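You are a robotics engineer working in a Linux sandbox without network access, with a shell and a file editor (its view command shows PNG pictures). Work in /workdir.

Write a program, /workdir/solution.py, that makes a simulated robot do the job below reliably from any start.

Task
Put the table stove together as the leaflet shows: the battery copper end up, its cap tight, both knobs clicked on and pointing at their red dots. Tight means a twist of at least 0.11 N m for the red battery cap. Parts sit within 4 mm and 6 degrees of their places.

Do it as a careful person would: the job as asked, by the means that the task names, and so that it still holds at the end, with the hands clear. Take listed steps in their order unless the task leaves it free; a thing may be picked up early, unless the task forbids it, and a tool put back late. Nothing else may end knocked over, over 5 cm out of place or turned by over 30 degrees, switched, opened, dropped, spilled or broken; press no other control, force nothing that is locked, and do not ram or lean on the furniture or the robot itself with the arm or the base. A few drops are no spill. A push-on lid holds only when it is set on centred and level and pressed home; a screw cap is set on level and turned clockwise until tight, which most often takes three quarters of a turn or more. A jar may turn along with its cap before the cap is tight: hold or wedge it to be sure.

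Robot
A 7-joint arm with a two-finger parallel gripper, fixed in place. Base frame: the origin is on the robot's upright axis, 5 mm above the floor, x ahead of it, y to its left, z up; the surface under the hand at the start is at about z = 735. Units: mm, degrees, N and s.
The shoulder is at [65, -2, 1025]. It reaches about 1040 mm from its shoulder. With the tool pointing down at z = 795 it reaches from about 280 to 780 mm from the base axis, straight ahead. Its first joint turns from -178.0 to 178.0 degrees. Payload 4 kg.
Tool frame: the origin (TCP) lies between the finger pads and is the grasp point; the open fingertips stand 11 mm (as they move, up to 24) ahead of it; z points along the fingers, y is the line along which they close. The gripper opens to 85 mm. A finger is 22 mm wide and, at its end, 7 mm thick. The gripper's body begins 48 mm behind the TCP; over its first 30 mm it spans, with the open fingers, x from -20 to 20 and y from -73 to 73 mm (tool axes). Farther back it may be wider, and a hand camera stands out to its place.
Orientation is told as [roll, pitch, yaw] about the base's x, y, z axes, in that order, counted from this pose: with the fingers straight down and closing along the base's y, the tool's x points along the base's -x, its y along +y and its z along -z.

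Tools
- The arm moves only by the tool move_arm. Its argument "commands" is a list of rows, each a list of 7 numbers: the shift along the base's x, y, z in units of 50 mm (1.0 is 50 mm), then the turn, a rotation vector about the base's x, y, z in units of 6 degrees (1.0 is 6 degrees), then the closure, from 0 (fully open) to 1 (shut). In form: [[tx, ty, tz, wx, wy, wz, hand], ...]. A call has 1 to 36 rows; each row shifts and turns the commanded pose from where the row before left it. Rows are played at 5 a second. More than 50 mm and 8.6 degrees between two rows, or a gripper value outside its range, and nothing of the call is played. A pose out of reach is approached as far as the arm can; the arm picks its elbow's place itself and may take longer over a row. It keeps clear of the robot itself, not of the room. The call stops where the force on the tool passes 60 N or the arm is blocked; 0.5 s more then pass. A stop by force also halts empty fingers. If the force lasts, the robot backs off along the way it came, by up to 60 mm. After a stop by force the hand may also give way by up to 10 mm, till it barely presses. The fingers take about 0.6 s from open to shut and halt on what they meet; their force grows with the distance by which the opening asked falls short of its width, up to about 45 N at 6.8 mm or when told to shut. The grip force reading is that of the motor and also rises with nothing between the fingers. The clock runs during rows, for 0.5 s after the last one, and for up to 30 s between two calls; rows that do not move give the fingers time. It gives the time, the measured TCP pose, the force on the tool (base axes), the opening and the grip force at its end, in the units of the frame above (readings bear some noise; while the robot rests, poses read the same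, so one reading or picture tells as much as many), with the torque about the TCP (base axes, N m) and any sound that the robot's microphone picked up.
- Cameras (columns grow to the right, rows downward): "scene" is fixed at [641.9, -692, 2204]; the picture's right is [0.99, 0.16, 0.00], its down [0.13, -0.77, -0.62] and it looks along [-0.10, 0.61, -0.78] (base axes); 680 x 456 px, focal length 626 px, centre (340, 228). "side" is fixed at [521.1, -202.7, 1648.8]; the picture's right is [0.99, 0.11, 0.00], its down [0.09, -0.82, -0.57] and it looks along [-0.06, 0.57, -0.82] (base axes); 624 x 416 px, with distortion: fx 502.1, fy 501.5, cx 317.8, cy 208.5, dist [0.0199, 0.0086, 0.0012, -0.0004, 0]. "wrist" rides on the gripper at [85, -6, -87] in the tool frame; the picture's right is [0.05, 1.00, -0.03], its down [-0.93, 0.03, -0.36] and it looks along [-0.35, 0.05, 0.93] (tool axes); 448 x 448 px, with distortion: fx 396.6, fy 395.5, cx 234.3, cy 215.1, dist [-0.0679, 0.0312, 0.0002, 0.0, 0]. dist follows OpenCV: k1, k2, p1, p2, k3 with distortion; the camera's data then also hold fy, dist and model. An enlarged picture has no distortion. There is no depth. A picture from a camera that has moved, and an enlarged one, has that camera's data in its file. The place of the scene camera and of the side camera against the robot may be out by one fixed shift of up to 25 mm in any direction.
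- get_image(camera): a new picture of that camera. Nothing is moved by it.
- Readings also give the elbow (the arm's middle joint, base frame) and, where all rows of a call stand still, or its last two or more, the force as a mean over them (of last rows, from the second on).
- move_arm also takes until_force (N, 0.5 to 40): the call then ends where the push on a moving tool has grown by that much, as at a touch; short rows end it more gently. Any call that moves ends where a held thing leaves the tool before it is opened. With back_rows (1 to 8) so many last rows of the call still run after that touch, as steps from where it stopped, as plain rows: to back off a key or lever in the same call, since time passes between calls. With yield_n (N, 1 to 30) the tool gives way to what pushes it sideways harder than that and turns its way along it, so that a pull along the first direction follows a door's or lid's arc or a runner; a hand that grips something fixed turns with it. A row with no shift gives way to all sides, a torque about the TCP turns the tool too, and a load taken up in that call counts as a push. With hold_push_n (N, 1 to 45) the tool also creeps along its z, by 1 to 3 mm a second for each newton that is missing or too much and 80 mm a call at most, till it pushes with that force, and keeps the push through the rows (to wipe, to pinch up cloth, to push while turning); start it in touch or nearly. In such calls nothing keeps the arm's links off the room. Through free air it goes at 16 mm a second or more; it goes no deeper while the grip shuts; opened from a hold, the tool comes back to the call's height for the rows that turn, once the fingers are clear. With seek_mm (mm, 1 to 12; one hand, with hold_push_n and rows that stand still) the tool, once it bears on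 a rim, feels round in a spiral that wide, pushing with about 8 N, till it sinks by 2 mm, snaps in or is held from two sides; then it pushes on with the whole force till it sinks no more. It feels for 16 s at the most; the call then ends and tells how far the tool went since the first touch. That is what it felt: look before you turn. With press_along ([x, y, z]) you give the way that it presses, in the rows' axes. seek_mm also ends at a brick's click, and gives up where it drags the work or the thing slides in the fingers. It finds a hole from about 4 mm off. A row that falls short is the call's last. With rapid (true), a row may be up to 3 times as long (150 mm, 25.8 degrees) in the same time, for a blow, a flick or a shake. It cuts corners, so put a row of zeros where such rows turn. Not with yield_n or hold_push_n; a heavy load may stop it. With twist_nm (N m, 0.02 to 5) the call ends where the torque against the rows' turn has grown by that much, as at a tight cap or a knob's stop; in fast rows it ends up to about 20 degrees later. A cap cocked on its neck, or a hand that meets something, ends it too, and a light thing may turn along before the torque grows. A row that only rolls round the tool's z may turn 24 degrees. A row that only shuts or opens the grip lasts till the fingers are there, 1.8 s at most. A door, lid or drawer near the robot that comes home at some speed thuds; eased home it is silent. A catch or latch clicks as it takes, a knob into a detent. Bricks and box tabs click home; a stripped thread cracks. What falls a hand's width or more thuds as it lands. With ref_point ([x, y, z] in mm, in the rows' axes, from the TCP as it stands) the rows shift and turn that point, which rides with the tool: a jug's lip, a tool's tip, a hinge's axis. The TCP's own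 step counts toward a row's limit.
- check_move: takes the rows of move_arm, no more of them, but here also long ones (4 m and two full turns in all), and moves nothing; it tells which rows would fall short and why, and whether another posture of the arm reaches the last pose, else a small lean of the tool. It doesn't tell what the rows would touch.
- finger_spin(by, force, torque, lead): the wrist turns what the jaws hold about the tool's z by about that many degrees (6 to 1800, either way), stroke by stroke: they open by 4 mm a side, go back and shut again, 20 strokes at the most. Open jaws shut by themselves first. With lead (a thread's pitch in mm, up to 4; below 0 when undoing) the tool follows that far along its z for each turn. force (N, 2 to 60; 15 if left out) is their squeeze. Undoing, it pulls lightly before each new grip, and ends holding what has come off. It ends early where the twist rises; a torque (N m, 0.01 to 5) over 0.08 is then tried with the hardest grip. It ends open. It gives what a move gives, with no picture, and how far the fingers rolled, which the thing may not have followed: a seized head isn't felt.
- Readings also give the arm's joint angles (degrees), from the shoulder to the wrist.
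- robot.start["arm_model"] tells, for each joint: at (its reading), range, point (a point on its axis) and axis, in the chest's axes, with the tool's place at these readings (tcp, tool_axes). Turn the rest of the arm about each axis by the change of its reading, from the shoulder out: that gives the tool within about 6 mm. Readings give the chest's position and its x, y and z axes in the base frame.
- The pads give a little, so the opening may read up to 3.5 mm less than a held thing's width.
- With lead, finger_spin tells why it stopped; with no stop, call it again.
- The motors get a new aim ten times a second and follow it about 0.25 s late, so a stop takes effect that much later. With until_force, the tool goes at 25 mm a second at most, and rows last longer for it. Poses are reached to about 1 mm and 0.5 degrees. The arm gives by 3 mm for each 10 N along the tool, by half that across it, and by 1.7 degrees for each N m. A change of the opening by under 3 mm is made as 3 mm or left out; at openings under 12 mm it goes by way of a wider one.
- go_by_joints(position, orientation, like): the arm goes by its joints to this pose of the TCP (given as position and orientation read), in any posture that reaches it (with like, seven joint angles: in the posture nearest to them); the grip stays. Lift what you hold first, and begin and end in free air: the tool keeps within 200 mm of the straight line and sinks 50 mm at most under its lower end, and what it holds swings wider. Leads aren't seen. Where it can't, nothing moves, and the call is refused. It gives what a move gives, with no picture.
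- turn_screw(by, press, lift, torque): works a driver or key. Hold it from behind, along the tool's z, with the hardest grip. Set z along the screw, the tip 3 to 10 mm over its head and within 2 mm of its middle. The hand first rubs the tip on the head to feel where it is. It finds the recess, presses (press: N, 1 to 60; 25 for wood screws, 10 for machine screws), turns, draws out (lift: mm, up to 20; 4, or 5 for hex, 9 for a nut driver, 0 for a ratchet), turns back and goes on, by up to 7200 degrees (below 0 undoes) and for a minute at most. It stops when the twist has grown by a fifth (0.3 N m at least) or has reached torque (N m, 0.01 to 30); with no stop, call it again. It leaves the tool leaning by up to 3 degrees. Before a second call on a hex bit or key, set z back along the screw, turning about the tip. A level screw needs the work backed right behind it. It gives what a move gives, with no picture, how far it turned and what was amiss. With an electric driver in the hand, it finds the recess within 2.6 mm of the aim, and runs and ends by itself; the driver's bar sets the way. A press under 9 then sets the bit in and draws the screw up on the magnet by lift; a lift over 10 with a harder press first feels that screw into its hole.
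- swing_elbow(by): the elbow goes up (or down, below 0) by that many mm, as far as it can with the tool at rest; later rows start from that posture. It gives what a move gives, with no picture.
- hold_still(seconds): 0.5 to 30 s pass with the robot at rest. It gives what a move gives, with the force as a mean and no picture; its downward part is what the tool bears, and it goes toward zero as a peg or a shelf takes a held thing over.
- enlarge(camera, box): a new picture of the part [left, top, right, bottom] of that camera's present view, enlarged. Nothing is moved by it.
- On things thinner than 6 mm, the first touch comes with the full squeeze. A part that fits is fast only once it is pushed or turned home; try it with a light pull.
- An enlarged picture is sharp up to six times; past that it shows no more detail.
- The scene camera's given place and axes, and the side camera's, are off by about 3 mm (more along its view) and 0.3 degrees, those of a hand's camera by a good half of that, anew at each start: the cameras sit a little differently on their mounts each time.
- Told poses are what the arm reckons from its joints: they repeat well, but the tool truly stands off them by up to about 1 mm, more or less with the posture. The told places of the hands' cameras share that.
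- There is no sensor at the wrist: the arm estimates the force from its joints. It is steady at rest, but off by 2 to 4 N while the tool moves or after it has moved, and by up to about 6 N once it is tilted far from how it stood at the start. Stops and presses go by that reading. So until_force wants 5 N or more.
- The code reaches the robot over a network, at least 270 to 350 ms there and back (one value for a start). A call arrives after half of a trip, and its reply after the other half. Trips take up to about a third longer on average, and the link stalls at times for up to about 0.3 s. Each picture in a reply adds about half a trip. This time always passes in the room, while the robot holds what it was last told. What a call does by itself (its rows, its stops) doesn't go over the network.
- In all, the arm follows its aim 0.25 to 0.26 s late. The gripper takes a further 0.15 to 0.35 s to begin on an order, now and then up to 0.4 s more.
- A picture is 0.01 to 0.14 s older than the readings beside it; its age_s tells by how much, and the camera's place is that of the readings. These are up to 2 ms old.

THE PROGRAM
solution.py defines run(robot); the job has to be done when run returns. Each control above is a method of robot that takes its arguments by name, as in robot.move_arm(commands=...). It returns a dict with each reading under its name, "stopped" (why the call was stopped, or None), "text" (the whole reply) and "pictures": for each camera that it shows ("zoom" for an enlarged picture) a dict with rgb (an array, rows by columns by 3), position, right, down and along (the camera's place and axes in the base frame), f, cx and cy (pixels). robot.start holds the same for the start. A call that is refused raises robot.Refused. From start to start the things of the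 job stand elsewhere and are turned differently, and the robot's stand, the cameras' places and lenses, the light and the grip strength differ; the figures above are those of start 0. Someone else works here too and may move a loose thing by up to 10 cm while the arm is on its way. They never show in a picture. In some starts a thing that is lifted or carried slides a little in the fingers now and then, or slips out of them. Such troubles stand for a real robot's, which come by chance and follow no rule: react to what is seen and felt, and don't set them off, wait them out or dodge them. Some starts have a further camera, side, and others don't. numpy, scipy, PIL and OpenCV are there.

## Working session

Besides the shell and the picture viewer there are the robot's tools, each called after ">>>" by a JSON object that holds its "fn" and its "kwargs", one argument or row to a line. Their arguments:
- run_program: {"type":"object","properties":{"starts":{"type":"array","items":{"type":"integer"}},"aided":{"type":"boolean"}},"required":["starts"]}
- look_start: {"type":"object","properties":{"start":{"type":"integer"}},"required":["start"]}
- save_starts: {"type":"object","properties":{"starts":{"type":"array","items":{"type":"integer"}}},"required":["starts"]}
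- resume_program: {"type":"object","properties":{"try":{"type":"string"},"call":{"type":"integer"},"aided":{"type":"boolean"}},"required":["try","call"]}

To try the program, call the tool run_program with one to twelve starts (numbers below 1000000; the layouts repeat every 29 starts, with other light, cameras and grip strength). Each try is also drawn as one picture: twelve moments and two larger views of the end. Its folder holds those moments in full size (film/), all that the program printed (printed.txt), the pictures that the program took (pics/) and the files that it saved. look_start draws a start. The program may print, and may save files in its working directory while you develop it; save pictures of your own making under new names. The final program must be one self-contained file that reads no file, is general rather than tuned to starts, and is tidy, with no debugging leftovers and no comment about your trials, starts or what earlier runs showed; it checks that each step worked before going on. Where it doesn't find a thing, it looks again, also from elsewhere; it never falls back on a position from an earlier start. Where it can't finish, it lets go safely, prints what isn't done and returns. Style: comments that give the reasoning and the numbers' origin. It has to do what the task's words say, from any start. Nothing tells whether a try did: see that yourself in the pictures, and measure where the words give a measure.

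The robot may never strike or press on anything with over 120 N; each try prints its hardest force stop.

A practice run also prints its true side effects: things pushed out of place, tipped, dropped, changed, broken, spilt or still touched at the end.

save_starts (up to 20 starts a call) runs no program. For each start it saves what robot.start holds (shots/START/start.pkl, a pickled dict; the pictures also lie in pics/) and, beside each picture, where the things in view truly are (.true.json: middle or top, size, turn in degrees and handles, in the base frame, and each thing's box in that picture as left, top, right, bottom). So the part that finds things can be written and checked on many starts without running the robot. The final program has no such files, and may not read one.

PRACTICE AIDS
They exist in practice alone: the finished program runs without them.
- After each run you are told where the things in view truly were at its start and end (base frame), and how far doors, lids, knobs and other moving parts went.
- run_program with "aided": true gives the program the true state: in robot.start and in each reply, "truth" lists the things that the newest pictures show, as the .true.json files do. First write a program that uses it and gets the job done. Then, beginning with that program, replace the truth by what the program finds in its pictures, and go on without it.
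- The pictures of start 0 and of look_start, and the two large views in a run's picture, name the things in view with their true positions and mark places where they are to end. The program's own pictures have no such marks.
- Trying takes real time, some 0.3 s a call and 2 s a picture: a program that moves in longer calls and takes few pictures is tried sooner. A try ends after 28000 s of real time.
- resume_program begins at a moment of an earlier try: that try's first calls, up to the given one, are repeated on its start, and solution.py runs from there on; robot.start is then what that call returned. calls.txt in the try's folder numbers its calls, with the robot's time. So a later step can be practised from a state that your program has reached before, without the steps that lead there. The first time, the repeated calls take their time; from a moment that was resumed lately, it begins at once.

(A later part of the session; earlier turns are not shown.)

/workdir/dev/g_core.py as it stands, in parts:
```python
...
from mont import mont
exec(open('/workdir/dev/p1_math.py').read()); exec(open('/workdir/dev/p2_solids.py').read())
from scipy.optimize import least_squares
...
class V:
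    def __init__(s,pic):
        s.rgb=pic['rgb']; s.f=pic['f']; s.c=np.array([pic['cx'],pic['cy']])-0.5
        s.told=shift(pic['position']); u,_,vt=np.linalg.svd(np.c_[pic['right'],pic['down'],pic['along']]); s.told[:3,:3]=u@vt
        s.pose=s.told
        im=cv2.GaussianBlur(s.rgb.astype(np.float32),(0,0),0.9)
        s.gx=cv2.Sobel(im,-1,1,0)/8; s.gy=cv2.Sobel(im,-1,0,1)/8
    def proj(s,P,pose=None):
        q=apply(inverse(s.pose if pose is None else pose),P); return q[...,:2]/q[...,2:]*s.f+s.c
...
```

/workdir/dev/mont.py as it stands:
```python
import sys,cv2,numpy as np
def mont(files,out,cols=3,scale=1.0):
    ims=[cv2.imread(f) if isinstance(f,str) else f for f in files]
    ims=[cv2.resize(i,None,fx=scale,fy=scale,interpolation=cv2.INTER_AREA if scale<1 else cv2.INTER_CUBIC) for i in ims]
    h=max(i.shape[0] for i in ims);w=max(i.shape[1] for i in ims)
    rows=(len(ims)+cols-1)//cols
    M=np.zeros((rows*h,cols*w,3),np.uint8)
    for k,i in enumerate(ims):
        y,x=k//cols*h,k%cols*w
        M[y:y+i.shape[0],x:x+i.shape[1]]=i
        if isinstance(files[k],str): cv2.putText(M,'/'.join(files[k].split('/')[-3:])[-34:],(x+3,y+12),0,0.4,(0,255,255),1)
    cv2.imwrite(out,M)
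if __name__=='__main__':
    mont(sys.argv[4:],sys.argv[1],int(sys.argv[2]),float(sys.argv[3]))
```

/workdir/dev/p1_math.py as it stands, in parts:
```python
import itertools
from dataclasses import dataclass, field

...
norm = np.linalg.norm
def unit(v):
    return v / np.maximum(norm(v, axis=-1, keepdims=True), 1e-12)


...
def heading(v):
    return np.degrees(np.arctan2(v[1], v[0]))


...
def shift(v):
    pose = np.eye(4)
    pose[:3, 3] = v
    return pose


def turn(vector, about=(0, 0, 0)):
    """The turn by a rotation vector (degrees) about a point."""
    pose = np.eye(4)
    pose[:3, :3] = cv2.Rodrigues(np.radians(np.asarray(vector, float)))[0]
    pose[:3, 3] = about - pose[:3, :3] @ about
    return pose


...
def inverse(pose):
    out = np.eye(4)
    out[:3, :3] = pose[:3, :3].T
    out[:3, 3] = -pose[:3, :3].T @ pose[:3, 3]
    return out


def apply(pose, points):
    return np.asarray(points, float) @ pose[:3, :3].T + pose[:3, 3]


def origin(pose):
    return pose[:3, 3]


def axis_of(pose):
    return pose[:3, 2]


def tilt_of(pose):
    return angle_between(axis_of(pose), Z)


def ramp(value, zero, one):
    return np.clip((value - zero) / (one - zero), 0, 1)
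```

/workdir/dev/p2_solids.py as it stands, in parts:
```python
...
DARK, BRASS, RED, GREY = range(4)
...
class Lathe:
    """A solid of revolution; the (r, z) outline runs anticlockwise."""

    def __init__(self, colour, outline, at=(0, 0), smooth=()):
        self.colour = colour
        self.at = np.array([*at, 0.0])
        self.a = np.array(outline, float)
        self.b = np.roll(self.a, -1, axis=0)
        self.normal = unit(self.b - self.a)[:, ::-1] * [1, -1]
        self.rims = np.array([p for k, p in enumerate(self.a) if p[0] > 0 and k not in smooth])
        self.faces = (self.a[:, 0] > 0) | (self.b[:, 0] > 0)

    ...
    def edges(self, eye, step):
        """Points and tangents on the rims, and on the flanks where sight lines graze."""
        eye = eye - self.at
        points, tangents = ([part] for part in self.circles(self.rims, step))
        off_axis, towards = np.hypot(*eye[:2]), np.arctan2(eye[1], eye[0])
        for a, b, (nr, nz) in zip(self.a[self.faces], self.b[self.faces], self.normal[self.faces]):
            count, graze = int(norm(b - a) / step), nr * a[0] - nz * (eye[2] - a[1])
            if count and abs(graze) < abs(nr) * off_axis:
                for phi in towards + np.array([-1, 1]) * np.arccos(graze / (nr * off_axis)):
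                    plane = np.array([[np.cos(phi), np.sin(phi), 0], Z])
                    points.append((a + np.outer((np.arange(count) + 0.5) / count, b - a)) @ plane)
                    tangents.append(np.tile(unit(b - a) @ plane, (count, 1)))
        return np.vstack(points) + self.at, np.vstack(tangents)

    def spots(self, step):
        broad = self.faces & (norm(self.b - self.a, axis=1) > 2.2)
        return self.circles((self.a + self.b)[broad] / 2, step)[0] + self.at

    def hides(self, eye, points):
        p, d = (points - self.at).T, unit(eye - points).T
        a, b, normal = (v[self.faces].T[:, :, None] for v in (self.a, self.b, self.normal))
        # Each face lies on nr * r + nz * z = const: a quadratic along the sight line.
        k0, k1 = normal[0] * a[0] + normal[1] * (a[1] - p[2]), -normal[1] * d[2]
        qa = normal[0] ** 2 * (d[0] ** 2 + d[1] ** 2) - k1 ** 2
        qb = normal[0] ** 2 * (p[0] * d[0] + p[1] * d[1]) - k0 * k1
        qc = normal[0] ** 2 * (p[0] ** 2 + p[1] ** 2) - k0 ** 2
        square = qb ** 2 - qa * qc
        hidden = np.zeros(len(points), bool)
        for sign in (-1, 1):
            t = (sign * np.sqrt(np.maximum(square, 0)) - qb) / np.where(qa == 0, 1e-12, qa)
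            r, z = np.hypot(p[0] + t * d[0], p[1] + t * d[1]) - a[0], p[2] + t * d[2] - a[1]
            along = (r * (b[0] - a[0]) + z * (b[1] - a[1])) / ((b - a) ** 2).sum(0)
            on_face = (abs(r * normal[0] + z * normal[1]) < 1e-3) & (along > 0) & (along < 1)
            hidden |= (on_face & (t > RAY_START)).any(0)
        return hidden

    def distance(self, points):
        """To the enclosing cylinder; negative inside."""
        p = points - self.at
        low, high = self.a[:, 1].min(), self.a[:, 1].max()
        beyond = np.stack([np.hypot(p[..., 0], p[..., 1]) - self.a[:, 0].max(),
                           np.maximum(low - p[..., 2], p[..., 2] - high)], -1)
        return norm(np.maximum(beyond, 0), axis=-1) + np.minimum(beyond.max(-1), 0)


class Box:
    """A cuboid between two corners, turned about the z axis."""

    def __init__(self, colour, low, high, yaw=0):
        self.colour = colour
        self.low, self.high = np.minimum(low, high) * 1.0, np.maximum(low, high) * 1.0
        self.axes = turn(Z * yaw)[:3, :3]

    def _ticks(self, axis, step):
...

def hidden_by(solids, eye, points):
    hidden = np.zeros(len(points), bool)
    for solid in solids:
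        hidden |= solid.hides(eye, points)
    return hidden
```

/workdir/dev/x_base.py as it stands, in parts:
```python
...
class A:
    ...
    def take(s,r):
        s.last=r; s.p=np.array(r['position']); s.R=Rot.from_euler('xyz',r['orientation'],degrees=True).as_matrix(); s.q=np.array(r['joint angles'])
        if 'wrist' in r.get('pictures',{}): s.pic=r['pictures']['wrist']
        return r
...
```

View /tmp/a.png

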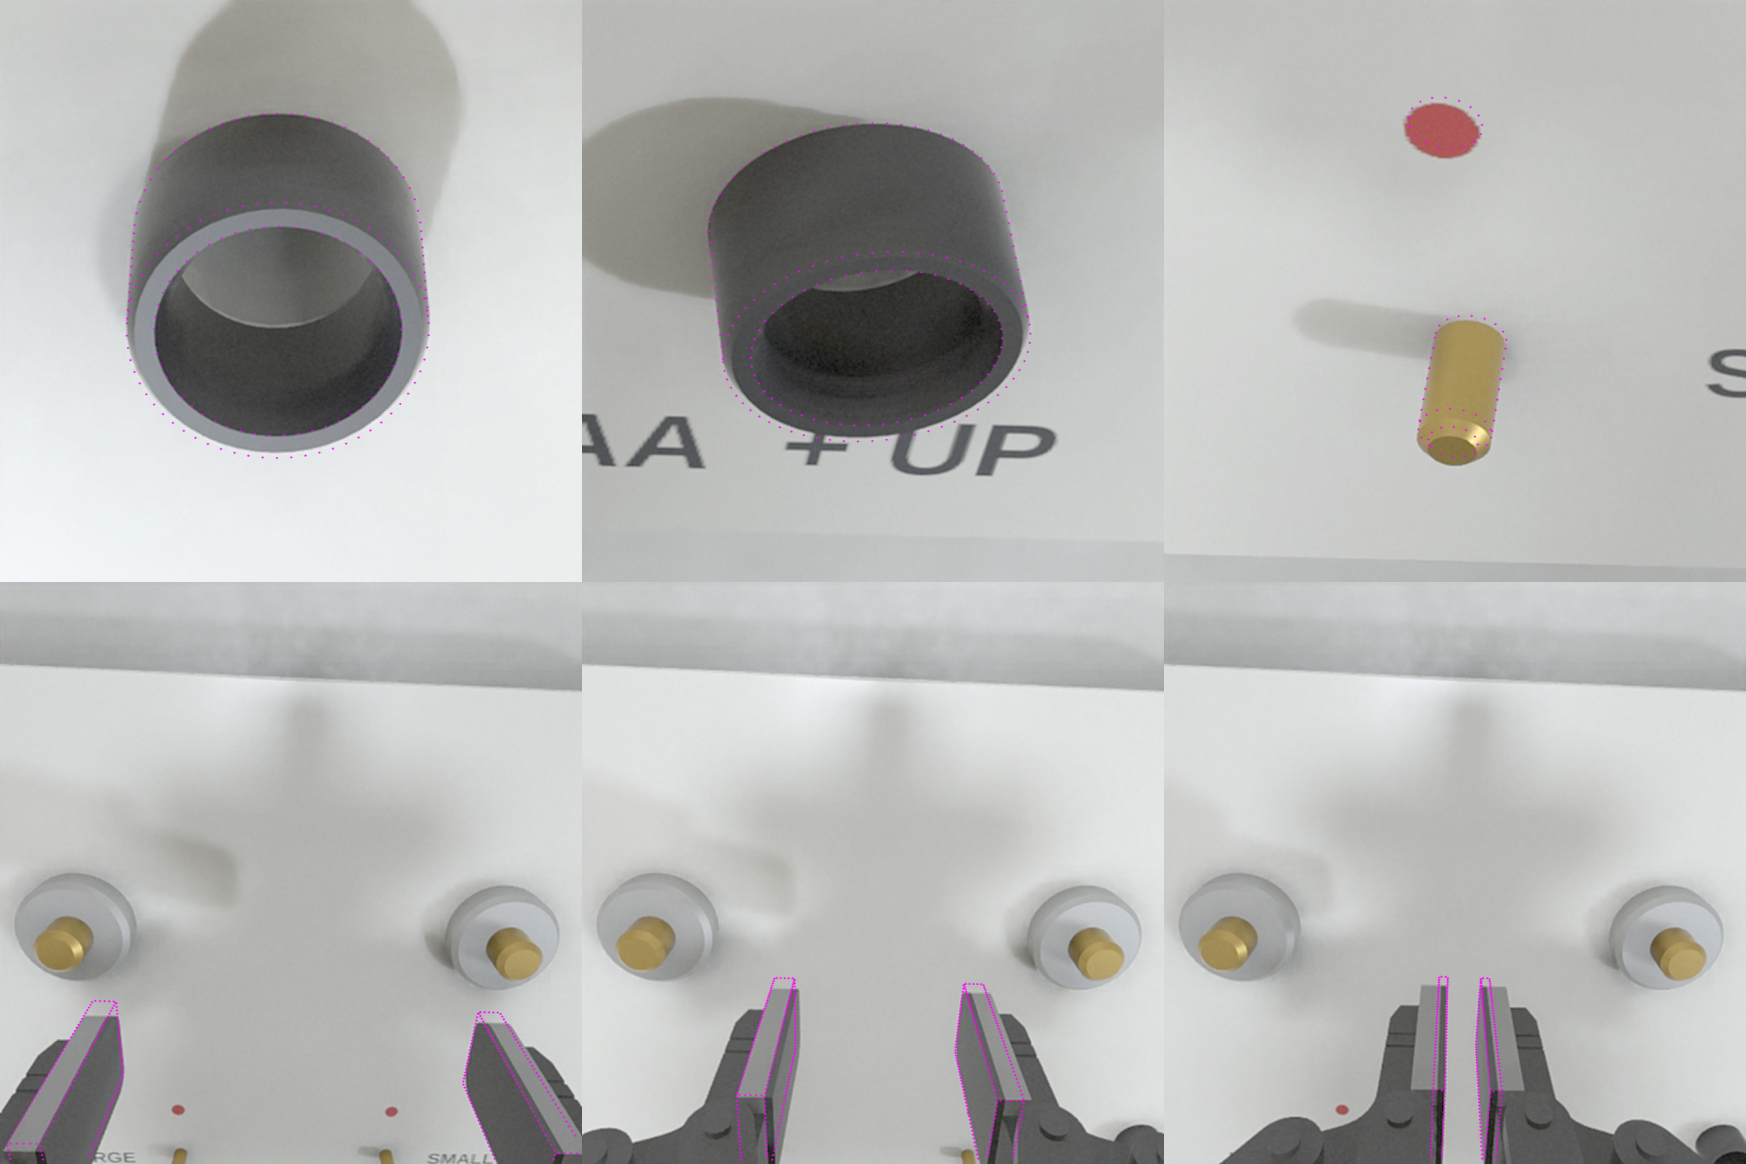

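```bash
cd /workdir/dev
cat > v1.py <<'E'
from g_core import *
import json
ims=[]
for s in range(29):
    T=json.load(open(f'../shots/{s}/pics/000_scene.true.json'))['things']
    d=pickle.load(open(f'../shots/{s}/start.pkl','rb')); st=T[0]; c=np.array(st['centre'])
    pic=max((d['pictures'][k] for k in('scene','side')),key=lambda p:p['f']/norm(p['position']-c)*-p['along'][2])
    v=V(pic); W=shift([60,0,st['foot_top_z'][0]])@turn(Z*heading(c-[60,0,0]))
    gx,gy=np.meshgrid(np.arange(1080,200,-3.6),np.arange(620,-620,-3.6),indexing='ij')
    uv=v.proj(apply(W,np.stack([gx,gy,0*gx],-1))).astype(np.float32)
    im=cv2.remap(pic['rgb'][:,:,::-1],uv,None,cv2.INTER_LINEAR); cv2.putText(im,str(s),(3,15),0,.6,(0,255,255),1); ims.append(im)
mont(ims,'/tmp/a.png',6,0.95)
E
python3 v1.py
```

```text
(no output)
```

View /tmp/a.png

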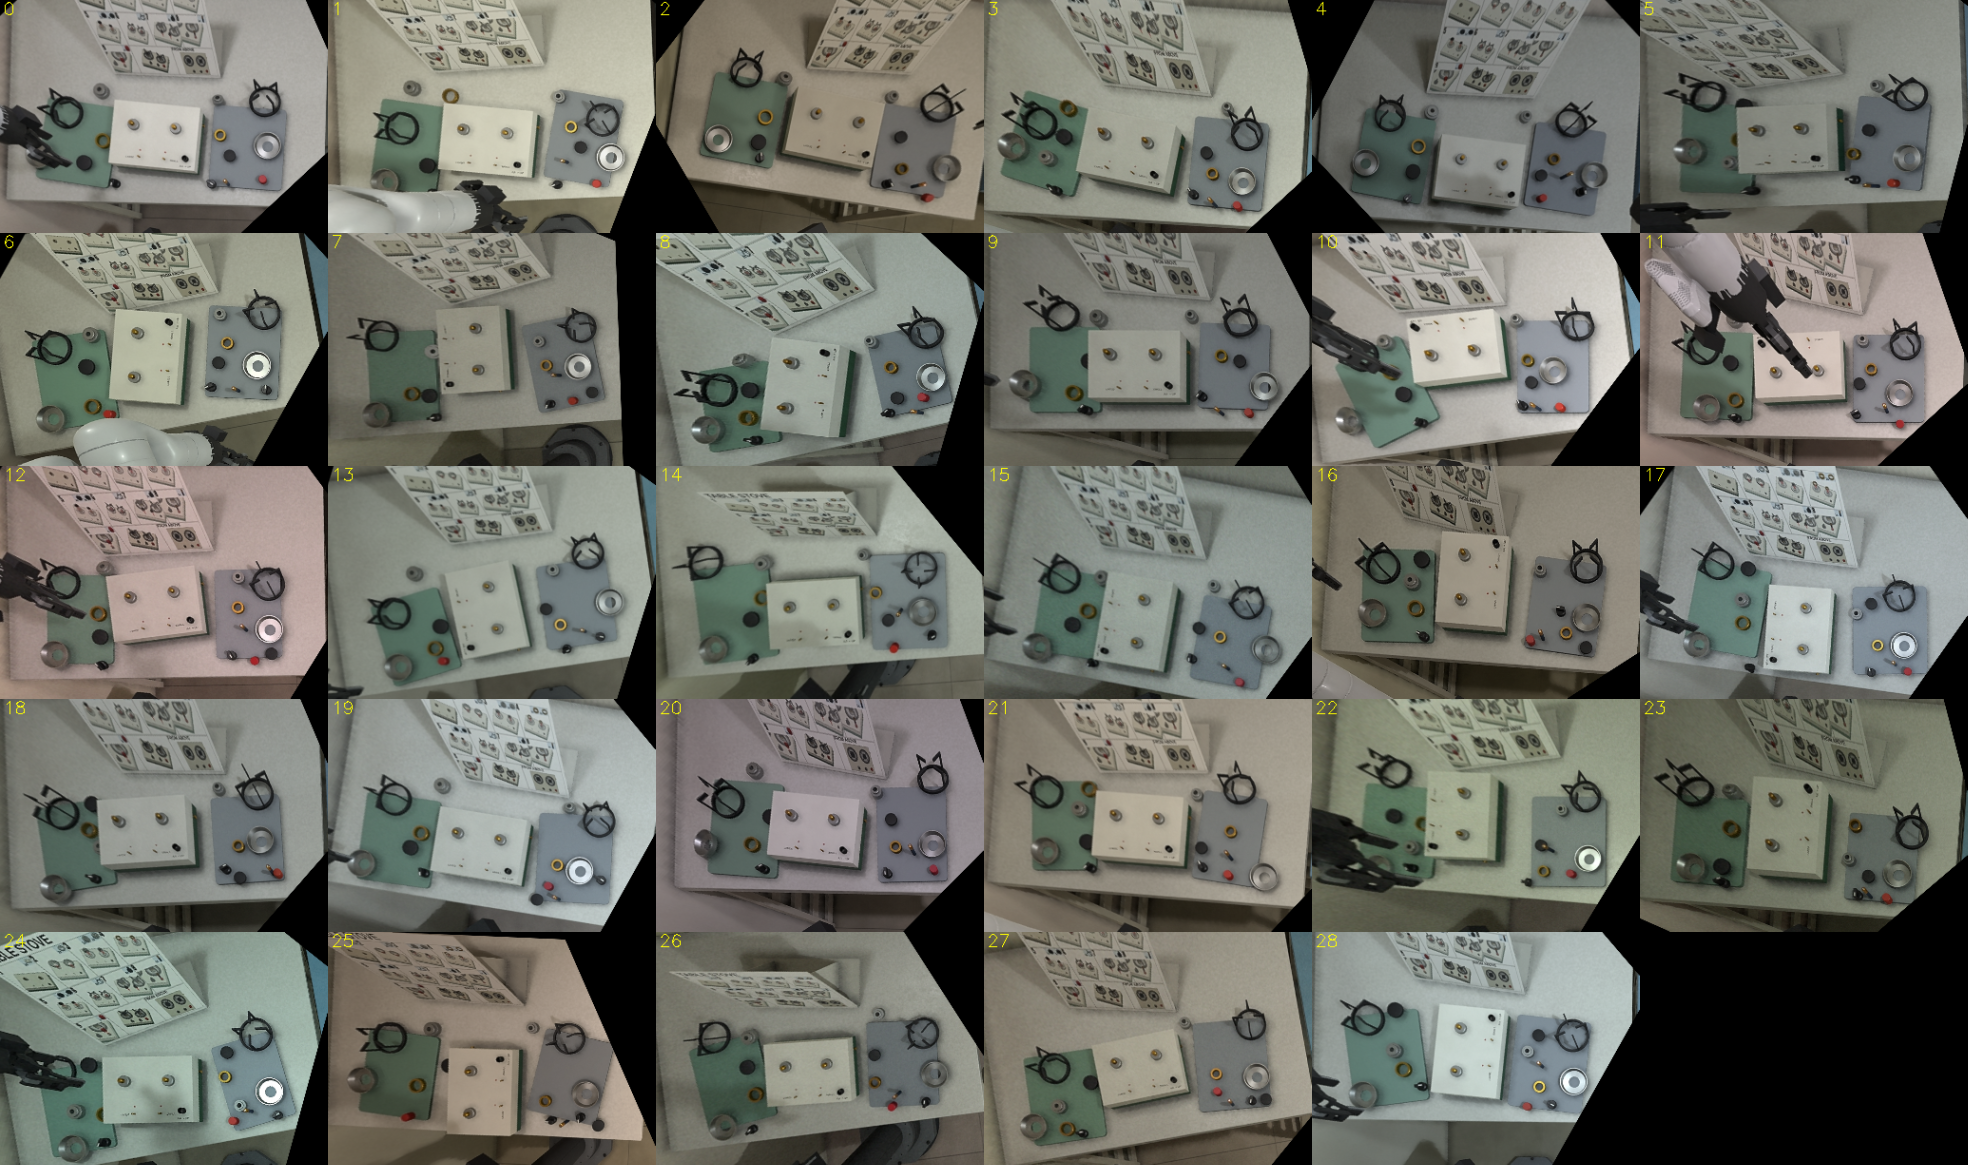

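```bash
cd /workdir/dev; python3 - <<'E'
s=open('p2_solids.py').read()
old=s[s.index('    def distance(self, points):\n        """To the enclosing'):s.index('class Box:')]
new='''    def distance(self, points):
        p = points - self.at
        offset = np.c_[np.hypot(p[:, 0], p[:, 1]), p[:, 2]][:, None] - self.a[self.faces]
        side = (self.b - self.a)[self.faces]
        along = np.clip((offset * side).sum(-1) / (side ** 2).sum(-1), 0, 1)
        nearest = norm(offset - along[..., None] * side, axis=-1).min(1)
        # Inside, a line drawn outwards crosses the outline an odd number of times.
        level = (offset[..., 1] > 0) != (offset[..., 1] > side[:, 1])
        outwards = (offset * self.normal[self.faces]).sum(-1) * side[:, 1] < 0
        return np.where((level & outwards).sum(1) % 2, -nearest, nearest)


'''
s=s.replace(old,new)
s=s.replace('''    def __init__(self, colour, outline, at=(0, 0), smooth=()):
        self.colour = colour
        self.at = np.array([*at, 0.0])
        self.a = np.array(outline, float)''','''    def __init__(self, colour, outline, smooth=(), scale=1.0):
        self.colour = colour
        self.a = np.array(outline) * scale''')
s=s.replace("        eye = eye - self.at\n","").replace("np.vstack(points) + self.at","np.vstack(points)").replace("[0] + self.at","[0]").replace("(points - self.at).T","points.T")
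s=s.replace("        p = points - self.at\n        offset = np.c_[np.hypot(p[:, 0], p[:, 1]), p[:, 2]]","        offset = np.c_[norm(points[:, :2], axis=1), points[:, 2]]")
s=s.replace("def __init__(self, colour, low, high, yaw=0):","def __init__(self, colour, low, high, yaw=0, scale=1.0):").replace("* 1.0, np.maximum(low, high) * 1.0","* scale, np.maximum(low, high) * scale")
s=s.replace('"""A solid of revolution; the (r, z) outline runs anticlockwise."""','"""A solid of revolution. Its (r, z) outline runs anticlockwise; smooth corners show no edge."""')
s=s[:s.index('def hidden_by')]
s+='''class Shape:
    """A rigid thing made of solids, with the origin under its middle when upright.

    period is the turn about z after which it looks the same; 0 means round."""

    def __init__(self, name, solids, period=0):
        self.name, self.solids, self.period = name, solids, period
        self.outline = np.vstack([s.edges(1e4 * Z, 2.0)[0] for s in solids])
        self.radius = norm(self.outline[:, :2], axis=1).max()
        self.height = self.outline[:, 2].max()
        self.middle = Z * (self.outline[:, 2].min() + self.height) / 2
        self.extent = norm(self.outline - self.middle, axis=1).max()
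        spots = [s.spots(self.extent / 5) for s in solids]
        self.spots = np.vstack(spots)
        self.colours = np.repeat([s.colour for s in solids], [len(p) for p in spots])
        self._aspects = {}

    def hides(self, eye, points):
        return np.any([s.hides(eye, points) for s in self.solids], axis=0)

    def edges(self, eye, step):
        points, tangents = map(np.vstack, zip(*(s.edges(eye, step) for s in self.solids)))
        shown = ~self.hides(eye, points)
        return points[shown], tangents[shown]

    def aspect(self, eye):
        """A sparse sample of the edges and spots that show; shared by sight lines within 4 degrees."""
        key = tuple(np.round(unit(eye - self.middle) * 8))
        if key not in self._aspects:
            eye = self.middle + 350 * unit(np.array(key))
            points, tangents = self.edges(eye, self.extent / 9)
            few = np.linspace(0, len(points) - 1, min(len(points), 110)).astype(int)
            shown = np.flatnonzero(~self.hides(eye, self.spots))
            shown = shown[np.linspace(0, len(shown) - 1, min(len(shown), 30)).astype(int)]
            self._aspects[key] = points[few], tangents[few], self.spots[shown], self.colours[shown]
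        return self._aspects[key]


@dataclass(eq=False)
class Thing:
    """A shape at a pose, with how well (0 to 1) and how wholly a picture showed it."""

    shape: Shape
    pose: np.ndarray
    quality: float = 0.0
    seen: float = 1.0

    @property
    def middle(self):
        return apply(self.pose, self.shape.middle)

    @property
    def outline(self):
        return apply(self.pose, self.shape.outline)

    @property
    def foot(self):
        return self.outline[:, 2].min()

    def moved(self, motion):
        return Thing(self.shape, motion @ self.pose, self.quality, self.seen)

    def hides(self, eye, points):
        back = inverse(self.pose)
        return self.shape.hides(apply(back, eye), apply(back, points))

    def distance(self, points, far=25.0):
        """From each point to the surface, negative inside; anything beyond far counts as far."""
        result = np.full(len(points), far)
        near = norm(points - self.middle, axis=1) < self.shape.extent + far
        if near.any():
            local = apply(inverse(self.pose), points[near])
            result[near] = np.min([s.distance(local) for s in self.shape.solids], axis=0)
        return np.minimum(result, far)


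'''
import shutil; shutil.copy('p2_solids.py','g_solids.py')
open('p2_solids.py','w').write(s)
E
sed -i 's#dev/p2_solids.py#dev/g_solids.py#' g_core.py
cat > p3_kit.py <<'E'
# ---------------------------------------------------------------- the stove and its parts
# Dimensions are measured from close pictures of a middle-sized stove. A real
# one is a few percent larger or smaller, all of its parts by the same factor.

BURNER_X, BURNER_Y = 74.1, 28.5     # stove frame: origin amid the top, y away from the knobs
SPINDLE_X, SPINDLE_Y = 44.5, -81.6  # each red dot lies straight along +y from its spindle
WELL_X, WELL_Y = 118.7, -74.0
BODY_HEIGHT = 59.5
MAT_HEIGHT = 10.0                   # the draining boards on which most parts lie


def catalogue(scale):
    """Every shape of the job at the given size, by name."""
    def lathe(colour, *outline, smooth=()):
        return Lathe(colour, outline, smooth, scale)

    def box(colour, low, high, yaw=0):
        return Box(colour, low, high, yaw, scale)

    def peg(colour, r, low, high, chamfer):
        return lathe(colour, (0, low), (r, low), (r, high - chamfer), (r - chamfer, high), (0, high))

    def rod(colour, r, low, high):
        return lathe(colour, (0, low), (r, low), (r, high), (0, high))

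    shapes = [
        Shape("body", [box(GREY, (-153, -113, -BODY_HEIGHT), (153, 113, 0)),
                       box(BRASS, (153, 45, -55), (165, 70, -30))], 360),
        Shape("boss", [peg(GREY, 19, 0, 9.5, 1.9), peg(BRASS, 7.6, 9.5, 20.9, 1.9)]),
        Shape("spindle", [peg(BRASS, 2.85, 0, 11.4, 0.95)]),
        Shape("well", [lathe(DARK, (8.5, 0), (10.3, 0), (10.3, 11.5), (8.5, 11.5), smooth=[0])]),
        Shape("drip bowl", [lathe(GREY, (20.1, 0), (44.8, 0), (49.05, 14.2), (46.5, 14.2),
                                  (40.9, 2.8), (20.1, 2.8))]),
        # The leaflet's view from above has the prongs on the stove's diagonals.
        Shape("pot stand", [lathe(DARK, (51.3, 0), (58.9, 0), (58.9, 8), (51.3, 8))]
              + [box(DARK, (inner, -2.4, low), (58.8, 2.4, high), yaw) for yaw in (45, 135, 225, 315)
                 for inner, low, high in ((52.2, 8, 55.3), (19.3, 46.5, 55.3))], 90),
        # The white pointer lies along +y. The bar's rounded edges show a little inside its true size.
        Shape("knob", [lathe(DARK, (0, 0), (16.25, 0), (16.25, 9.95), (14.27, 12.25), (0, 12.25)),
                       box(DARK, (-5.5, -14.3, 12.25), (5.5, 14.3, 23.4)),
                       box(GREY, (-1.58, 1.77, 24.39), (1.58, 13.5, 24.4))], 360),
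        Shape("battery", [rod(DARK, 6.6, 0, 32.3), rod(BRASS, 6.6, 32.3, 46.4), rod(GREY, 2.5, 46.4, 48)]),
        Shape("battery cap", [lathe(RED, (0, 0), (14.58, 0), (14.58, 16.9), (14.24, 16.9), (14.24, 18.95),
                                    (12.35, 20.9), (0, 20.9), smooth=[3])]),
    ]
    for size, r in (("large", 26.65), ("small", 20.95)):
        step, bore = r - 7.1, r - 6.45
        shapes += [
            Shape(f"{size} burner head", [lathe(GREY, (8.2, 0), (r, 0), (r, 13), (r - 0.6, 13.6), (step, 13.6),
                                                (step, 17.2), (step - 1.2, 18.4), (8.2, 18.4))]),
            Shape(f"{size} flame ring", [lathe(BRASS, (bore, 0), (r, 0), (r, 10.8), (r - 0.6, 11.4), (bore, 11.4))]),
            Shape(f"{size} burner lid", [lathe(DARK, (0, 0), (step, 0), (step, 6.1), (r + 0.75, 6.1),
                                               (r + 0.75, 12.65), (r - 0.3, 13.7), (0, 13.7), smooth=[5])]),
        ]
    return {shape.name: shape for shape in shapes}


# ---------------------------------------------------------------- the hand

FULL_GAP = 85.0


def fingertip(gap):
    """How far the tips stand ahead of the TCP: 11 mm open, 24 shut, on the arc of a 57.5 mm link."""
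    return np.sqrt(57.5 ** 2 - (gap / 2 - 5.5) ** 2) - 33.2


@functools.cache
def hand_shape(gap):
    """The hand as boxes in the tool frame, the two pads and their backs first."""
    tip, half = fingertip(gap), gap / 2
    boxes = [((-wide, side * inner, tip - back), (wide, side * outer, tip - front))
             for wide, inner, outer, back, front in (
                 (11, half, half + 7, 38, 0), (9, half + 7, half + 13, 38, 5),
                 (14, half, half + 27, 55, 35), (20, 0, 56 + gap / 5, 115, 55))
             for side in (-1, 1)]
    boxes += [((-42, -45, -330), (42, 45, -85)),    # palm and wrist
              ((-60, -18, -118), (-36, 18, -72)),   # cable box
              ((55, -22, -125), (100, 22, -70)),    # camera
              ((36, -46, -170), (74, 46, -125))]    # the wrist's own camera housing
    return Shape("hand", [Box(DARK, *corners) for corners in boxes], 360)


@functools.cache
def finger_shape(gap):
    """What of the hand its own camera can see."""
    return Shape("fingers", hand_shape(gap).solids[:8], 360)


E
cat > p4_vision.py <<'E'
# ---------------------------------------------------------------- seeing
# Things are found by sliding their projected edges and colours over a picture,
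# and measured by fitting those edges to the picture's own.

BINS = 8            # edge directions told apart in a search
SEARCH_GRAIN = 0.8  # mm per pixel in a search: 16 pixels across the battery, the thinnest part
CELL = 32           # one projection serves this many pixels each way before perspective spoils it


def camera_pose(picture):
    u, _, vt = np.linalg.svd(np.column_stack([picture["right"], picture["down"], picture["along"]]))
    pose = shift(picture["position"])
    pose[:3, :3] = u @ vt
    return pose


def colour_classes(rgb):
    """Degrees of DARK, BRASS, RED and GREY. Ratios of channels outlast shadows and colour casts."""
    r, g, b = np.moveaxis(rgb.astype(np.float32), -1, 0)
    brightest = np.maximum(np.maximum(r, g), b)
    red = ramp((r - g) / (r + 8), 0.36, 0.5)
    brass = ramp((np.minimum(r, g) - b) / (g + 8), 0.22, 0.38) * (1 - red)
    plain = 1 - np.maximum(red, brass)
    return np.stack([ramp(brightest, 115, 80) * plain, brass, red, ramp(brightest, 35, 65) * plain])


def gradients(rgb):
    """The picture's slopes per channel, and the least slope that stands out of its grain."""
    smooth = cv2.GaussianBlur(rgb.astype(np.float32), (0, 0), 0.9)
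    gx, gy = cv2.Sobel(smooth, -1, 1, 0) / 8, cv2.Sobel(smooth, -1, 0, 1) / 8
    return gx, gy, max(0.8, 1.5 * float(np.median(np.sqrt((gx ** 2 + gy ** 2).sum(-1)))))


class View:
    """An undistorted picture with its camera's pose; hand is what of the robot may be in it."""

    def __init__(self, rgb, pose, f, centre, hand):
        self.rgb, self.pose, self.f, self.centre, self.hand = rgb, pose, f, np.asarray(centre), hand
        self.eye = origin(pose)
        self.size = np.array(rgb.shape[1::-1])
        self.gx, self.gy, self.grain = gradients(rgb)
        self._reduced = {}

    def project(self, points):
        local = (points - self.eye) @ self.pose[:3, :3]
        return local[..., :2] / np.maximum(local[..., 2:], 1) * self.f + self.centre

    def depth(self, point):
        return (point - self.eye) @ axis_of(self.pose)

    def ray(self, pixels):
        flat = (np.asarray(pixels) - self.centre) / self.f
        return unit(flat @ self.pose[:3, :2].T + axis_of(self.pose))

    def on_level(self, pixel, z):
        ray = self.ray(pixel)
        return self.eye + ray * (z - self.eye[2]) / min(ray[2], -0.2)

    def shows(self, points, blockers=()):
        pixels = self.project(points)
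        shown = ((pixels > 2) & (pixels < self.size - 3)).all(1)
        for thing in (*self.hand, *blockers):
            shown &= ~thing.hides(self.eye, points)
        return shown

    def colours_at(self, points):
        column, row = np.clip(np.round(self.project(points)), 0, self.size - 1).astype(int).T
        return self.rgb[row, column]

    def reduced(self, depth):
        """This view at the search's grain for things that far away."""
        width = int(self.size[0] * min(1, depth / self.f / SEARCH_GRAIN)) // 16 * 16 + 16
        if width not in self._reduced:
            factor = width / self.size[0]
            rgb = cv2.resize(self.rgb, None, fx=factor, fy=factor, interpolation=cv2.INTER_AREA)
            self._reduced[width] = View(rgb, self.pose, self.f * factor, (self.centre + 0.5) * factor - 0.5, self.hand)
        return self._reduced[width]

    @functools.cached_property
    def evidence(self):
        """For each edge direction, then each colour: every CELL-wide window of its map, by centre pixel."""
        xx, yy, xy = ((a * b).sum(-1) for a, b in ((self.gx, self.gx), (self.gy, self.gy), (self.gx, self.gy)))
        slope = np.sqrt(xx + yy)
        # Only ridges count, so that a strong edge is no broader than a faint one.
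        strength = ramp(slope, self.grain, 3 * self.grain) * (slope > 0.7 * cv2.dilate(slope, np.ones((3, 3))))
        doubled = np.arctan2(2 * xy, xx - yy)
        maps = [strength * ramp(np.cos(doubled - 2 * np.pi * k / BINS), 0.5, 0.9) for k in range(BINS)]
        maps = [cv2.GaussianBlur(cv2.dilate(m, np.ones((3, 3))), (0, 0), 0.8) for m in maps]
        maps = (np.concatenate([maps, colour_classes(self.rgb)]) * 255).astype(np.uint8)
        maps = np.pad(maps, ((0, 0), (3 * CELL, 3 * CELL), (3 * CELL, 3 * CELL)))
        return sliding_window_view(maps, (2 * CELL, 2 * CELL), (1, 2))[..., ::2, ::2]

    def support(self, layers, pixels):
        """The mean evidence for features at these pixels, for every second shift up to CELL each way."""
        column, row = np.clip(np.round(pixels) + 2 * CELL, 0, self.size + 4 * CELL).astype(int).T
        return self.evidence[layers, row, column].sum(0, dtype=np.uint16) / (255 * len(pixels))

    def edges_across(self, pixels, normals, reach, keep=7):
        """The picture's edges that cross each normal squarely: offsets in pixels, and strengths."""
        steps = np.arange(-int(reach) - 4, int(reach) + 5)
        tangents = normals[:, ::-1] * [1, -1]
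        gx = gy = 0
        for aside in (-1.5, 0, 1.5):
            where = ((pixels + aside * tangents)[:, None] + steps[:, None] * normals[:, None]).astype(np.float32)
            gx = gx + cv2.remap(self.gx, where, None, cv2.INTER_CUBIC) / 3
            gy = gy + cv2.remap(self.gy, where, None, cv2.INTER_CUBIC) / 3
        across, along = (norm(gx * d[:, None, :1] + gy * d[:, None, 1:], axis=2) for d in (normals, tangents))
        before, here, after = across[:, :-2], across[:, 1:-1], across[:, 2:]
        offsets = steps[1:-1] + np.clip((before - after) / np.minimum(2 * (before + after - 2 * here), -1e-6), -1, 1)
        strengths = ((here > before) & (here >= after)) * ramp(along[:, 1:-1] / (here + 1e-6), 0.55, 0.3)
        strengths *= 0.8 * ramp(here, 0.8 * self.grain, 2 * self.grain) + 0.2 * ramp(here, self.grain, 8 * self.grain)
        best = np.argsort(-strengths / (1 + abs(offsets) / len(steps)), axis=1)[:, :keep]
        return np.take_along_axis(offsets, best, 1), np.take_along_axis(strengths, best, 1)


def edge_equations(view, thing, blockers, reach):
    """How each shown edge point moves across its edge as the thing shifts and turns, and the
    picture's edges near it; lengths in mm at the thing's distance. Also the share that shows."""
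    step = np.clip(thing.shape.extent / 14, 0.5, 3.0)
    points, tangents = thing.shape.edges(apply(inverse(thing.pose), view.eye), step)
    points, tangents = apply(thing.pose, points), tangents @ thing.pose[:3, :3].T
    shown = view.shows(points, blockers)
    if shown.sum() < 12:
        return None
    points, tangents = points[shown], tangents[shown]
    pixels = view.project(points)
    normals = unit(view.project(points + 0.01 * tangents) - pixels)[:, ::-1] * [1, -1]
    per_mm = view.f / view.depth(thing.middle)
    shifts = np.stack([((view.project(points + 0.01 * d) - pixels) * normals).sum(1) for d in (X, Y, Z)], 1)
    shifts /= 0.01 * per_mm
    offsets, strengths = view.edges_across(pixels, normals, reach * per_mm)
    slopes = np.c_[shifts, np.radians(np.cross(points - thing.middle, shifts))]
    return slopes, offsets / per_mm, strengths, shown.mean()


def fit(view, thing, mm, degrees, blockers=()):
    """The thing, moved by about mm and degrees (numbers, or one per base axis) onto its edges.

    Chamfers and shadows put like edges a millimetre apart, so each round tries
    many starting points at once in the linearised problem and keeps the best."""
    spread = np.r_[np.broadcast_to(mm, 3), np.broadcast_to(degrees, 3)].astype(float)
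    prior = np.diag(spread ** -2)
    sharp = 0.1 + 0.6 * view.depth(thing.middle) / view.f
    doubt = min(3.0, spread[:3].max() + np.radians(spread[3:].max()) * thing.shape.extent / 3)
    random, moved = np.random.default_rng(0), np.zeros(6)
    for scatter, starts in ((doubt, 32), (doubt / 2, 24), (0.6, 24), (0.3, 8), (0, 1)):
        equations = edge_equations(view, thing, blockers, 2.5 * scatter + 3 * sharp)
        if equations is None:
            return Thing(thing.shape, thing.pose, 0.0, 0.0)
        slopes, offsets, strengths, seen = equations
        count = len(slopes)
        # Starts are drawn so that each moves the edges by about scatter, within the prior.
        trials = random.multivariate_normal(
            np.zeros(6), np.linalg.inv(4 * slopes.T @ slopes / count / (scatter + 1e-3) ** 2 + prior), starts)
        trials[0] = 0
        for width in np.geomspace(sharp + scatter / 2, sharp, 6):
            misses = offsets - (trials @ slopes.T)[..., None]
            votes = strengths * np.maximum(1 - (misses / (2.5 * width)) ** 2, 0) ** 2
            chosen = votes.argmax(2)[..., None]
            votes, misses = (np.take_along_axis(a, chosen, 2)[..., 0] for a in (votes, misses))
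            # Neighbouring points err together: a whole outline counts as some 100 measurements.
            weighted = (votes * 100 * seen / count / width ** 2)[:, None] * slopes.T
            pull = weighted @ misses[..., None] - ((moved + trials) @ prior)[..., None]
            trials = trials + np.linalg.solve(weighted @ slopes + prior, pull)[..., 0]
        best = np.argmax(votes.mean(1) - 0.004 * (((moved + trials) / spread) ** 2).sum(1))
        thing = thing.moved(shift(trials[best, :3]) @ turn(trials[best, 3:], thing.middle))
        moved += trials[best]
    return Thing(thing.shape, thing.pose, votes[best].mean() * colour_match(view, thing, blockers), seen)


def colour_match(view, thing, blockers):
    spots = apply(thing.pose, thing.shape.spots)
    shown = view.shows(spots, (thing, *blockers))
    if not shown.any():
        return 1.0
    classes = colour_classes(view.colours_at(spots[shown]))
    return float(ramp(classes[thing.shape.colours[shown], np.arange(shown.sum())].mean(), 0.3, 0.85))


def attitudes(shape, tilts):
    """Orientations at these tilts, so dense that no edge is more than about 3 mm from the nearest."""
    pitch = np.clip(np.degrees(6 / shape.extent), 6, 20)
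    spins = np.arange(0, shape.period or 1, pitch)
    result = []
    for tilt in tilts:
        sides = max(1, int(round(360 * np.sin(np.radians(tilt)) / max(pitch, 12))))
        for side in np.radians(np.arange(sides) * 360 / sides):
            result += [turn(tilt * np.array([np.cos(side), np.sin(side), 0])) @ turn(Z * s) for s in spins]
    return result


def proposals(view, shape, level, tilts):
    """Rough poses of the shape resting at that height, the likeliest first."""
    small = view.reduced(view.depth(view.on_level(view.size / 2, level)))
    cells = [np.array(c) for c in itertools.product(*(range(CELL, n + CELL - 8, 2 * CELL) for n in small.size))]
    found = []
    for number, attitude in enumerate(attitudes(shape, tilts)):
        sample = Thing(shape, attitude @ shift(-shape.middle))
        z, worthwhile = level - sample.foot, []
        for cell in cells:
            pose = shift(small.on_level(cell, z)) @ sample.pose
            points, tangents, spots, colours = shape.aspect(apply(inverse(pose), small.eye))
            colour = small.support(BINS + colours, small.project(apply(pose, spots)))
            if colour.max() < 0.2:
                continue
            pixels = small.project(apply(pose, points))
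            dx, dy = (small.project(apply(pose, points + 0.1 * tangents)) - pixels).T
            edges = small.support(np.round(np.arctan2(dx, -dy) / np.pi * BINS).astype(int) % BINS, pixels)
            score = edges * colour
            row, column = np.unravel_index(score.argmax(), score.shape)
            if score[row, column] > 0.06:
                worthwhile.append(cell)
            if score[row, column] > 0.25:
                place = small.on_level(cell + 2 * np.array([column, row]) - CELL, z)
                found.append(Thing(shape, shift(place) @ sample.pose, score[row, column]))
        # Where the first attitude finds next to nothing, no other will find the thing.
        if number == 0:
            cells = worthwhile
    return sorted(found, key=lambda thing: -thing.quality)


def search(view, shape, level, tilts, allowed=lambda thing: True, blockers=(), places=4):
    """Fitted poses at the likeliest places, the best first. Three attitudes are tried at each."""
    groups = []
    for rough in proposals(view, shape, level, tilts)[:3000]:
        group = next((g for g in groups if norm(g[0].middle - rough.middle) < shape.extent), None)
        if group is None and len(groups) < places and allowed(rough):
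            groups.append([rough])
        elif group and len(group) < 3 and rough.quality > 0.8 * group[0].quality \
                and all(norm(rough.pose[:3, :3] - other.pose[:3, :3]) > 0.4 for other in group):
            group.append(rough)
    found = [max((fit(view, rough, (4, 4, 7), 10, blockers) for rough in group), key=standing) for group in groups]
    return sorted(filter(allowed, found), key=standing, reverse=True)


def standing(thing):
    """Rank among rival fits: a part of a thing proves less than the whole, and most lie level."""
    return thing.quality * ramp(thing.seen, 0.1, 0.8) - 0.03 * ramp(tilt_of(thing.pose), 0, 30)


def crossing(eyes, rays):
    """The point nearest to several sight lines."""
    across = np.eye(3) - rays[:, :, None] * rays[:, None, :]
    return np.linalg.solve(across.sum(0), np.einsum("kij,kj->i", across, eyes))


E
sed -i 's/^import itertools/import functools\nimport itertools/; s/import dataclass, field/import dataclass/' p1_math.py
cat > lib.py <<'E'
import glob,pickle,sys,time,json
sys.path.insert(0,'/workdir/dev')
from mont import mont
for _f in sorted(glob.glob('/workdir/dev/p[0-9]_*.py')): exec(compile(open(_f).read(),_f,'exec'))
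np.set_printoptions(precision=2,suppress=True,linewidth=200)
def mkview(p,hand=()): return View(p['rgb'],camera_pose(p),p['f'],(p['cx']-.5,p['cy']-.5),hand)
def draw(v,things,k=2,gam=.6,step=None,blockers=(),label=True):
    im=cv2.resize((255*(v.rgb[:,:,::-1]/255.)**gam).astype(np.uint8),None,fx=k,fy=k,interpolation=cv2.INTER_CUBIC)
    for t in things:
        P=apply(t.pose,t.shape.edges(apply(inverse(t.pose),v.eye),step or 5*v.depth(t.middle)/v.f/k*1.5)[0]); P=P[v.shows(P,blockers)]
        for u in v.project(P): cv2.circle(im,tuple(int(round(x*16)) for x in (u+.5)*k-.5),14,(255,0,255),-1,cv2.LINE_AA,4)
        if label: cv2.putText(im,'%s %.2f'%(t.shape.name[:1]+t.shape.name.split()[-1],t.quality),tuple(int(x) for x in np.clip(v.project(t.middle)*k,15,v.size*k-15)),0,.5,(0,255,255),1)
    return im
def stitch(tiles,hand=()):
    f=tiles[0]['f']; lo=np.min([-np.array([t['cx'],t['cy']])/t['f'] for t in tiles],0); hi=np.max([(448-np.array([t['cx'],t['cy']]))/t['f'] for t in tiles],0)
    size=((hi-lo)*f).astype(int); c=-lo*f-.5; out=np.zeros((size[1],size[0],3),np.uint8)
    for t in tiles:
        k=f/t['f']; M=np.array([[k,0,c[0]-k*(t['cx']-.5)],[0,k,c[1]-k*(t['cy']-.5)]])
        cv2.warpAffine(t['rgb'],M,tuple(size),out,cv2.INTER_LINEAR,cv2.BORDER_TRANSPARENT)
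    return View(out,camera_pose(tiles[-1]),f,c,hand)
NAME={'iron pot stand':'pot stand','stove knob':'knob','red battery cap':'battery cap'}
E
cat > t1.py <<'E'
from lib import *
for s in map(int,sys.argv[1:]):
    L=pickle.load(open(f'/workdir/runs/005_start{s}/log.pkl','rb'))[:4]; T=L[0]['truth']
    cat=catalogue(T[0]['size'][0]/306); tz=T[0]['foot_top_z'][0]
    views=[]
    for l in L:
        P=shift(l['p']);P[:3,:3]=l['R']@np.diag([-1,1,-1]); views.append(stitch(l['tiles'],[Thing(finger_shape(85),P)]))
    for n,sh in cat.items():
        if n in('body','spindle'): continue
        t0=time.time(); tr=[t for t in T if NAME.get(t['name'],t['name'])==n]
        F=[f for v in views for f in search(v,sh,tz+(59.5 if n in('boss','well') else 6),[0])]
        if not tr: print(s,n,[(f.middle.round(),round(standing(f),2)) for f in sorted(F,key=standing)[::-1][:6]]); continue
        good=[[round(float(standing(f)),2) for f in F if norm(f.middle-t['centre'])<15] for t in tr]
        bad=sorted([round(float(standing(f)),2) for f in F if all(norm(f.middle-t['centre'])>=15 for t in tr)])[::-1][:3]
        print(s,n,good,[t['tilt'] for t in tr],'false',bad,'%.1fs'%(time.time()-t0))
E
export OMP_NUM_THREADS=1 OPENBLAS_NUM_THREADS=1; python3 t1.py 29 > /tmp/1.txt 2>&1 & python3 t1.py 34 > /tmp/2.txt 2>&1; wait; cat /tmp/1.txt /tmp/2.txt | sed 's/np.float64//g; s/array//g'
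```

```text
29 boss [(([353., 516., 810.]), (0.85)), (([465., 415., 810.]), (0.82)), (([355., 514., 810.]), (0.76)), (([462., 417., 811.]), (0.65)), (([318., 725., 784.]), (0.52)), (([696., 187., 778.]), (0.39))]
29 well [(([429., 309., 804.]), (0.56)), (([166., 443., 800.]), (0.45)), (([575., 337., 807.]), (0.37)), (([641., 582., 807.]), (0.37)), (([573., 648., 796.]), (0.36)), (([534., 685., 801.]), (0.33))]
29 drip bowl [[0.94, 0.77], [0.7, 0.98]] [0, 0] false [0.34, 0.24, 0.21] 1.1s
29 pot stand [[0.64, 0.69], [0.73, 0.7]] [0, 7] false [0.17, 0.16, 0.07] 1.3s
29 knob [[0.65, 0.66], [0.61, 0.69]] [0, 0] false [0.32, 0.29, 0.28] 2.7s
29 battery [[0.64]] [0] false [0.4, 0.29, 0.23] 0.4s
29 battery cap [[0.73]] [0] false [] 0.1s
29 large burner head [[0.72]] [0] false [0.48, 0.44, 0.43] 0.6s
29 large flame ring [[0.62, 0.85, 0.75]] [0] false [0.16, 0.02] 0.2s
29 large burner lid [[0.76, 0.93]] [0] false [0.64, 0.57, 0.56] 0.4s
29 small burner head [[0.64]] [16] false [0.56, 0.51, 0.51] 0.7s
29 small flame ring [[0.89, 0.88]] [0] false [0.31, 0.14, -0.01] 0.2s
29 small burner lid [[0.98, 0.93]] [0] false [0.86, 0.63, 0.4] 0.4s
34 boss [(([505., 406., 816.]), (0.86)), (([507., 404., 816.]), (0.85)), (([385., 500., 816.]), (0.84)), (([386., 498., 814.]), (0.78)), (([193., 535., 798.]), (0.53)), (([174., 539., 797.]), (0.45))]
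34 well [(([475., 294., 802.]), (0.7)), (([480., 293., 817.]), (0.6)), (([632., 596., 807.]), (0.43)), (([670., 570., 809.]), (0.39)), (([563., 240., 817.]), (0.36)), (([511., 174., 816.]), (0.36))]
34 drip bowl [[0.98, 0.82], [0.99]] [0, 0] false [0.25, 0.23, 0.19] 1.0s
34 pot stand [[0.64], [0.66, 0.39]] [7, 8] false [0.17, 0.15, 0.15] 1.7s
34 knob [[0.38, 0.58], [0.55, 0.63]] [30, 0] false [0.36, 0.28, 0.25] 2.5s
34 battery [[0.71, 0.46]] [0] false [0.3, 0.17, 0.15] 0.4s
34 battery cap [[0.74, 0.84]] [0] false [] 0.1s
34 large burner head [[0.73, 0.78]] [0] false [0.42, 0.41, 0.41] 0.6s
34 large flame ring [[0.7, 0.84]] [0] false [0.11, 0.08] 0.2s
34 large burner lid [[0.84]] [0] false [0.88, 0.72, 0.41] 0.3s
34 small burner head [[0.69]] [0] false [0.54, 0.51, 0.49] 0.6s
34 small flame ring [[0.85, 0.83]] [0] false [0.13, -0.01] 0.2s
34 small burner lid [[0.99, 0.93]] [0] false [0.82, 0.7, 0.37] 0.3s
```

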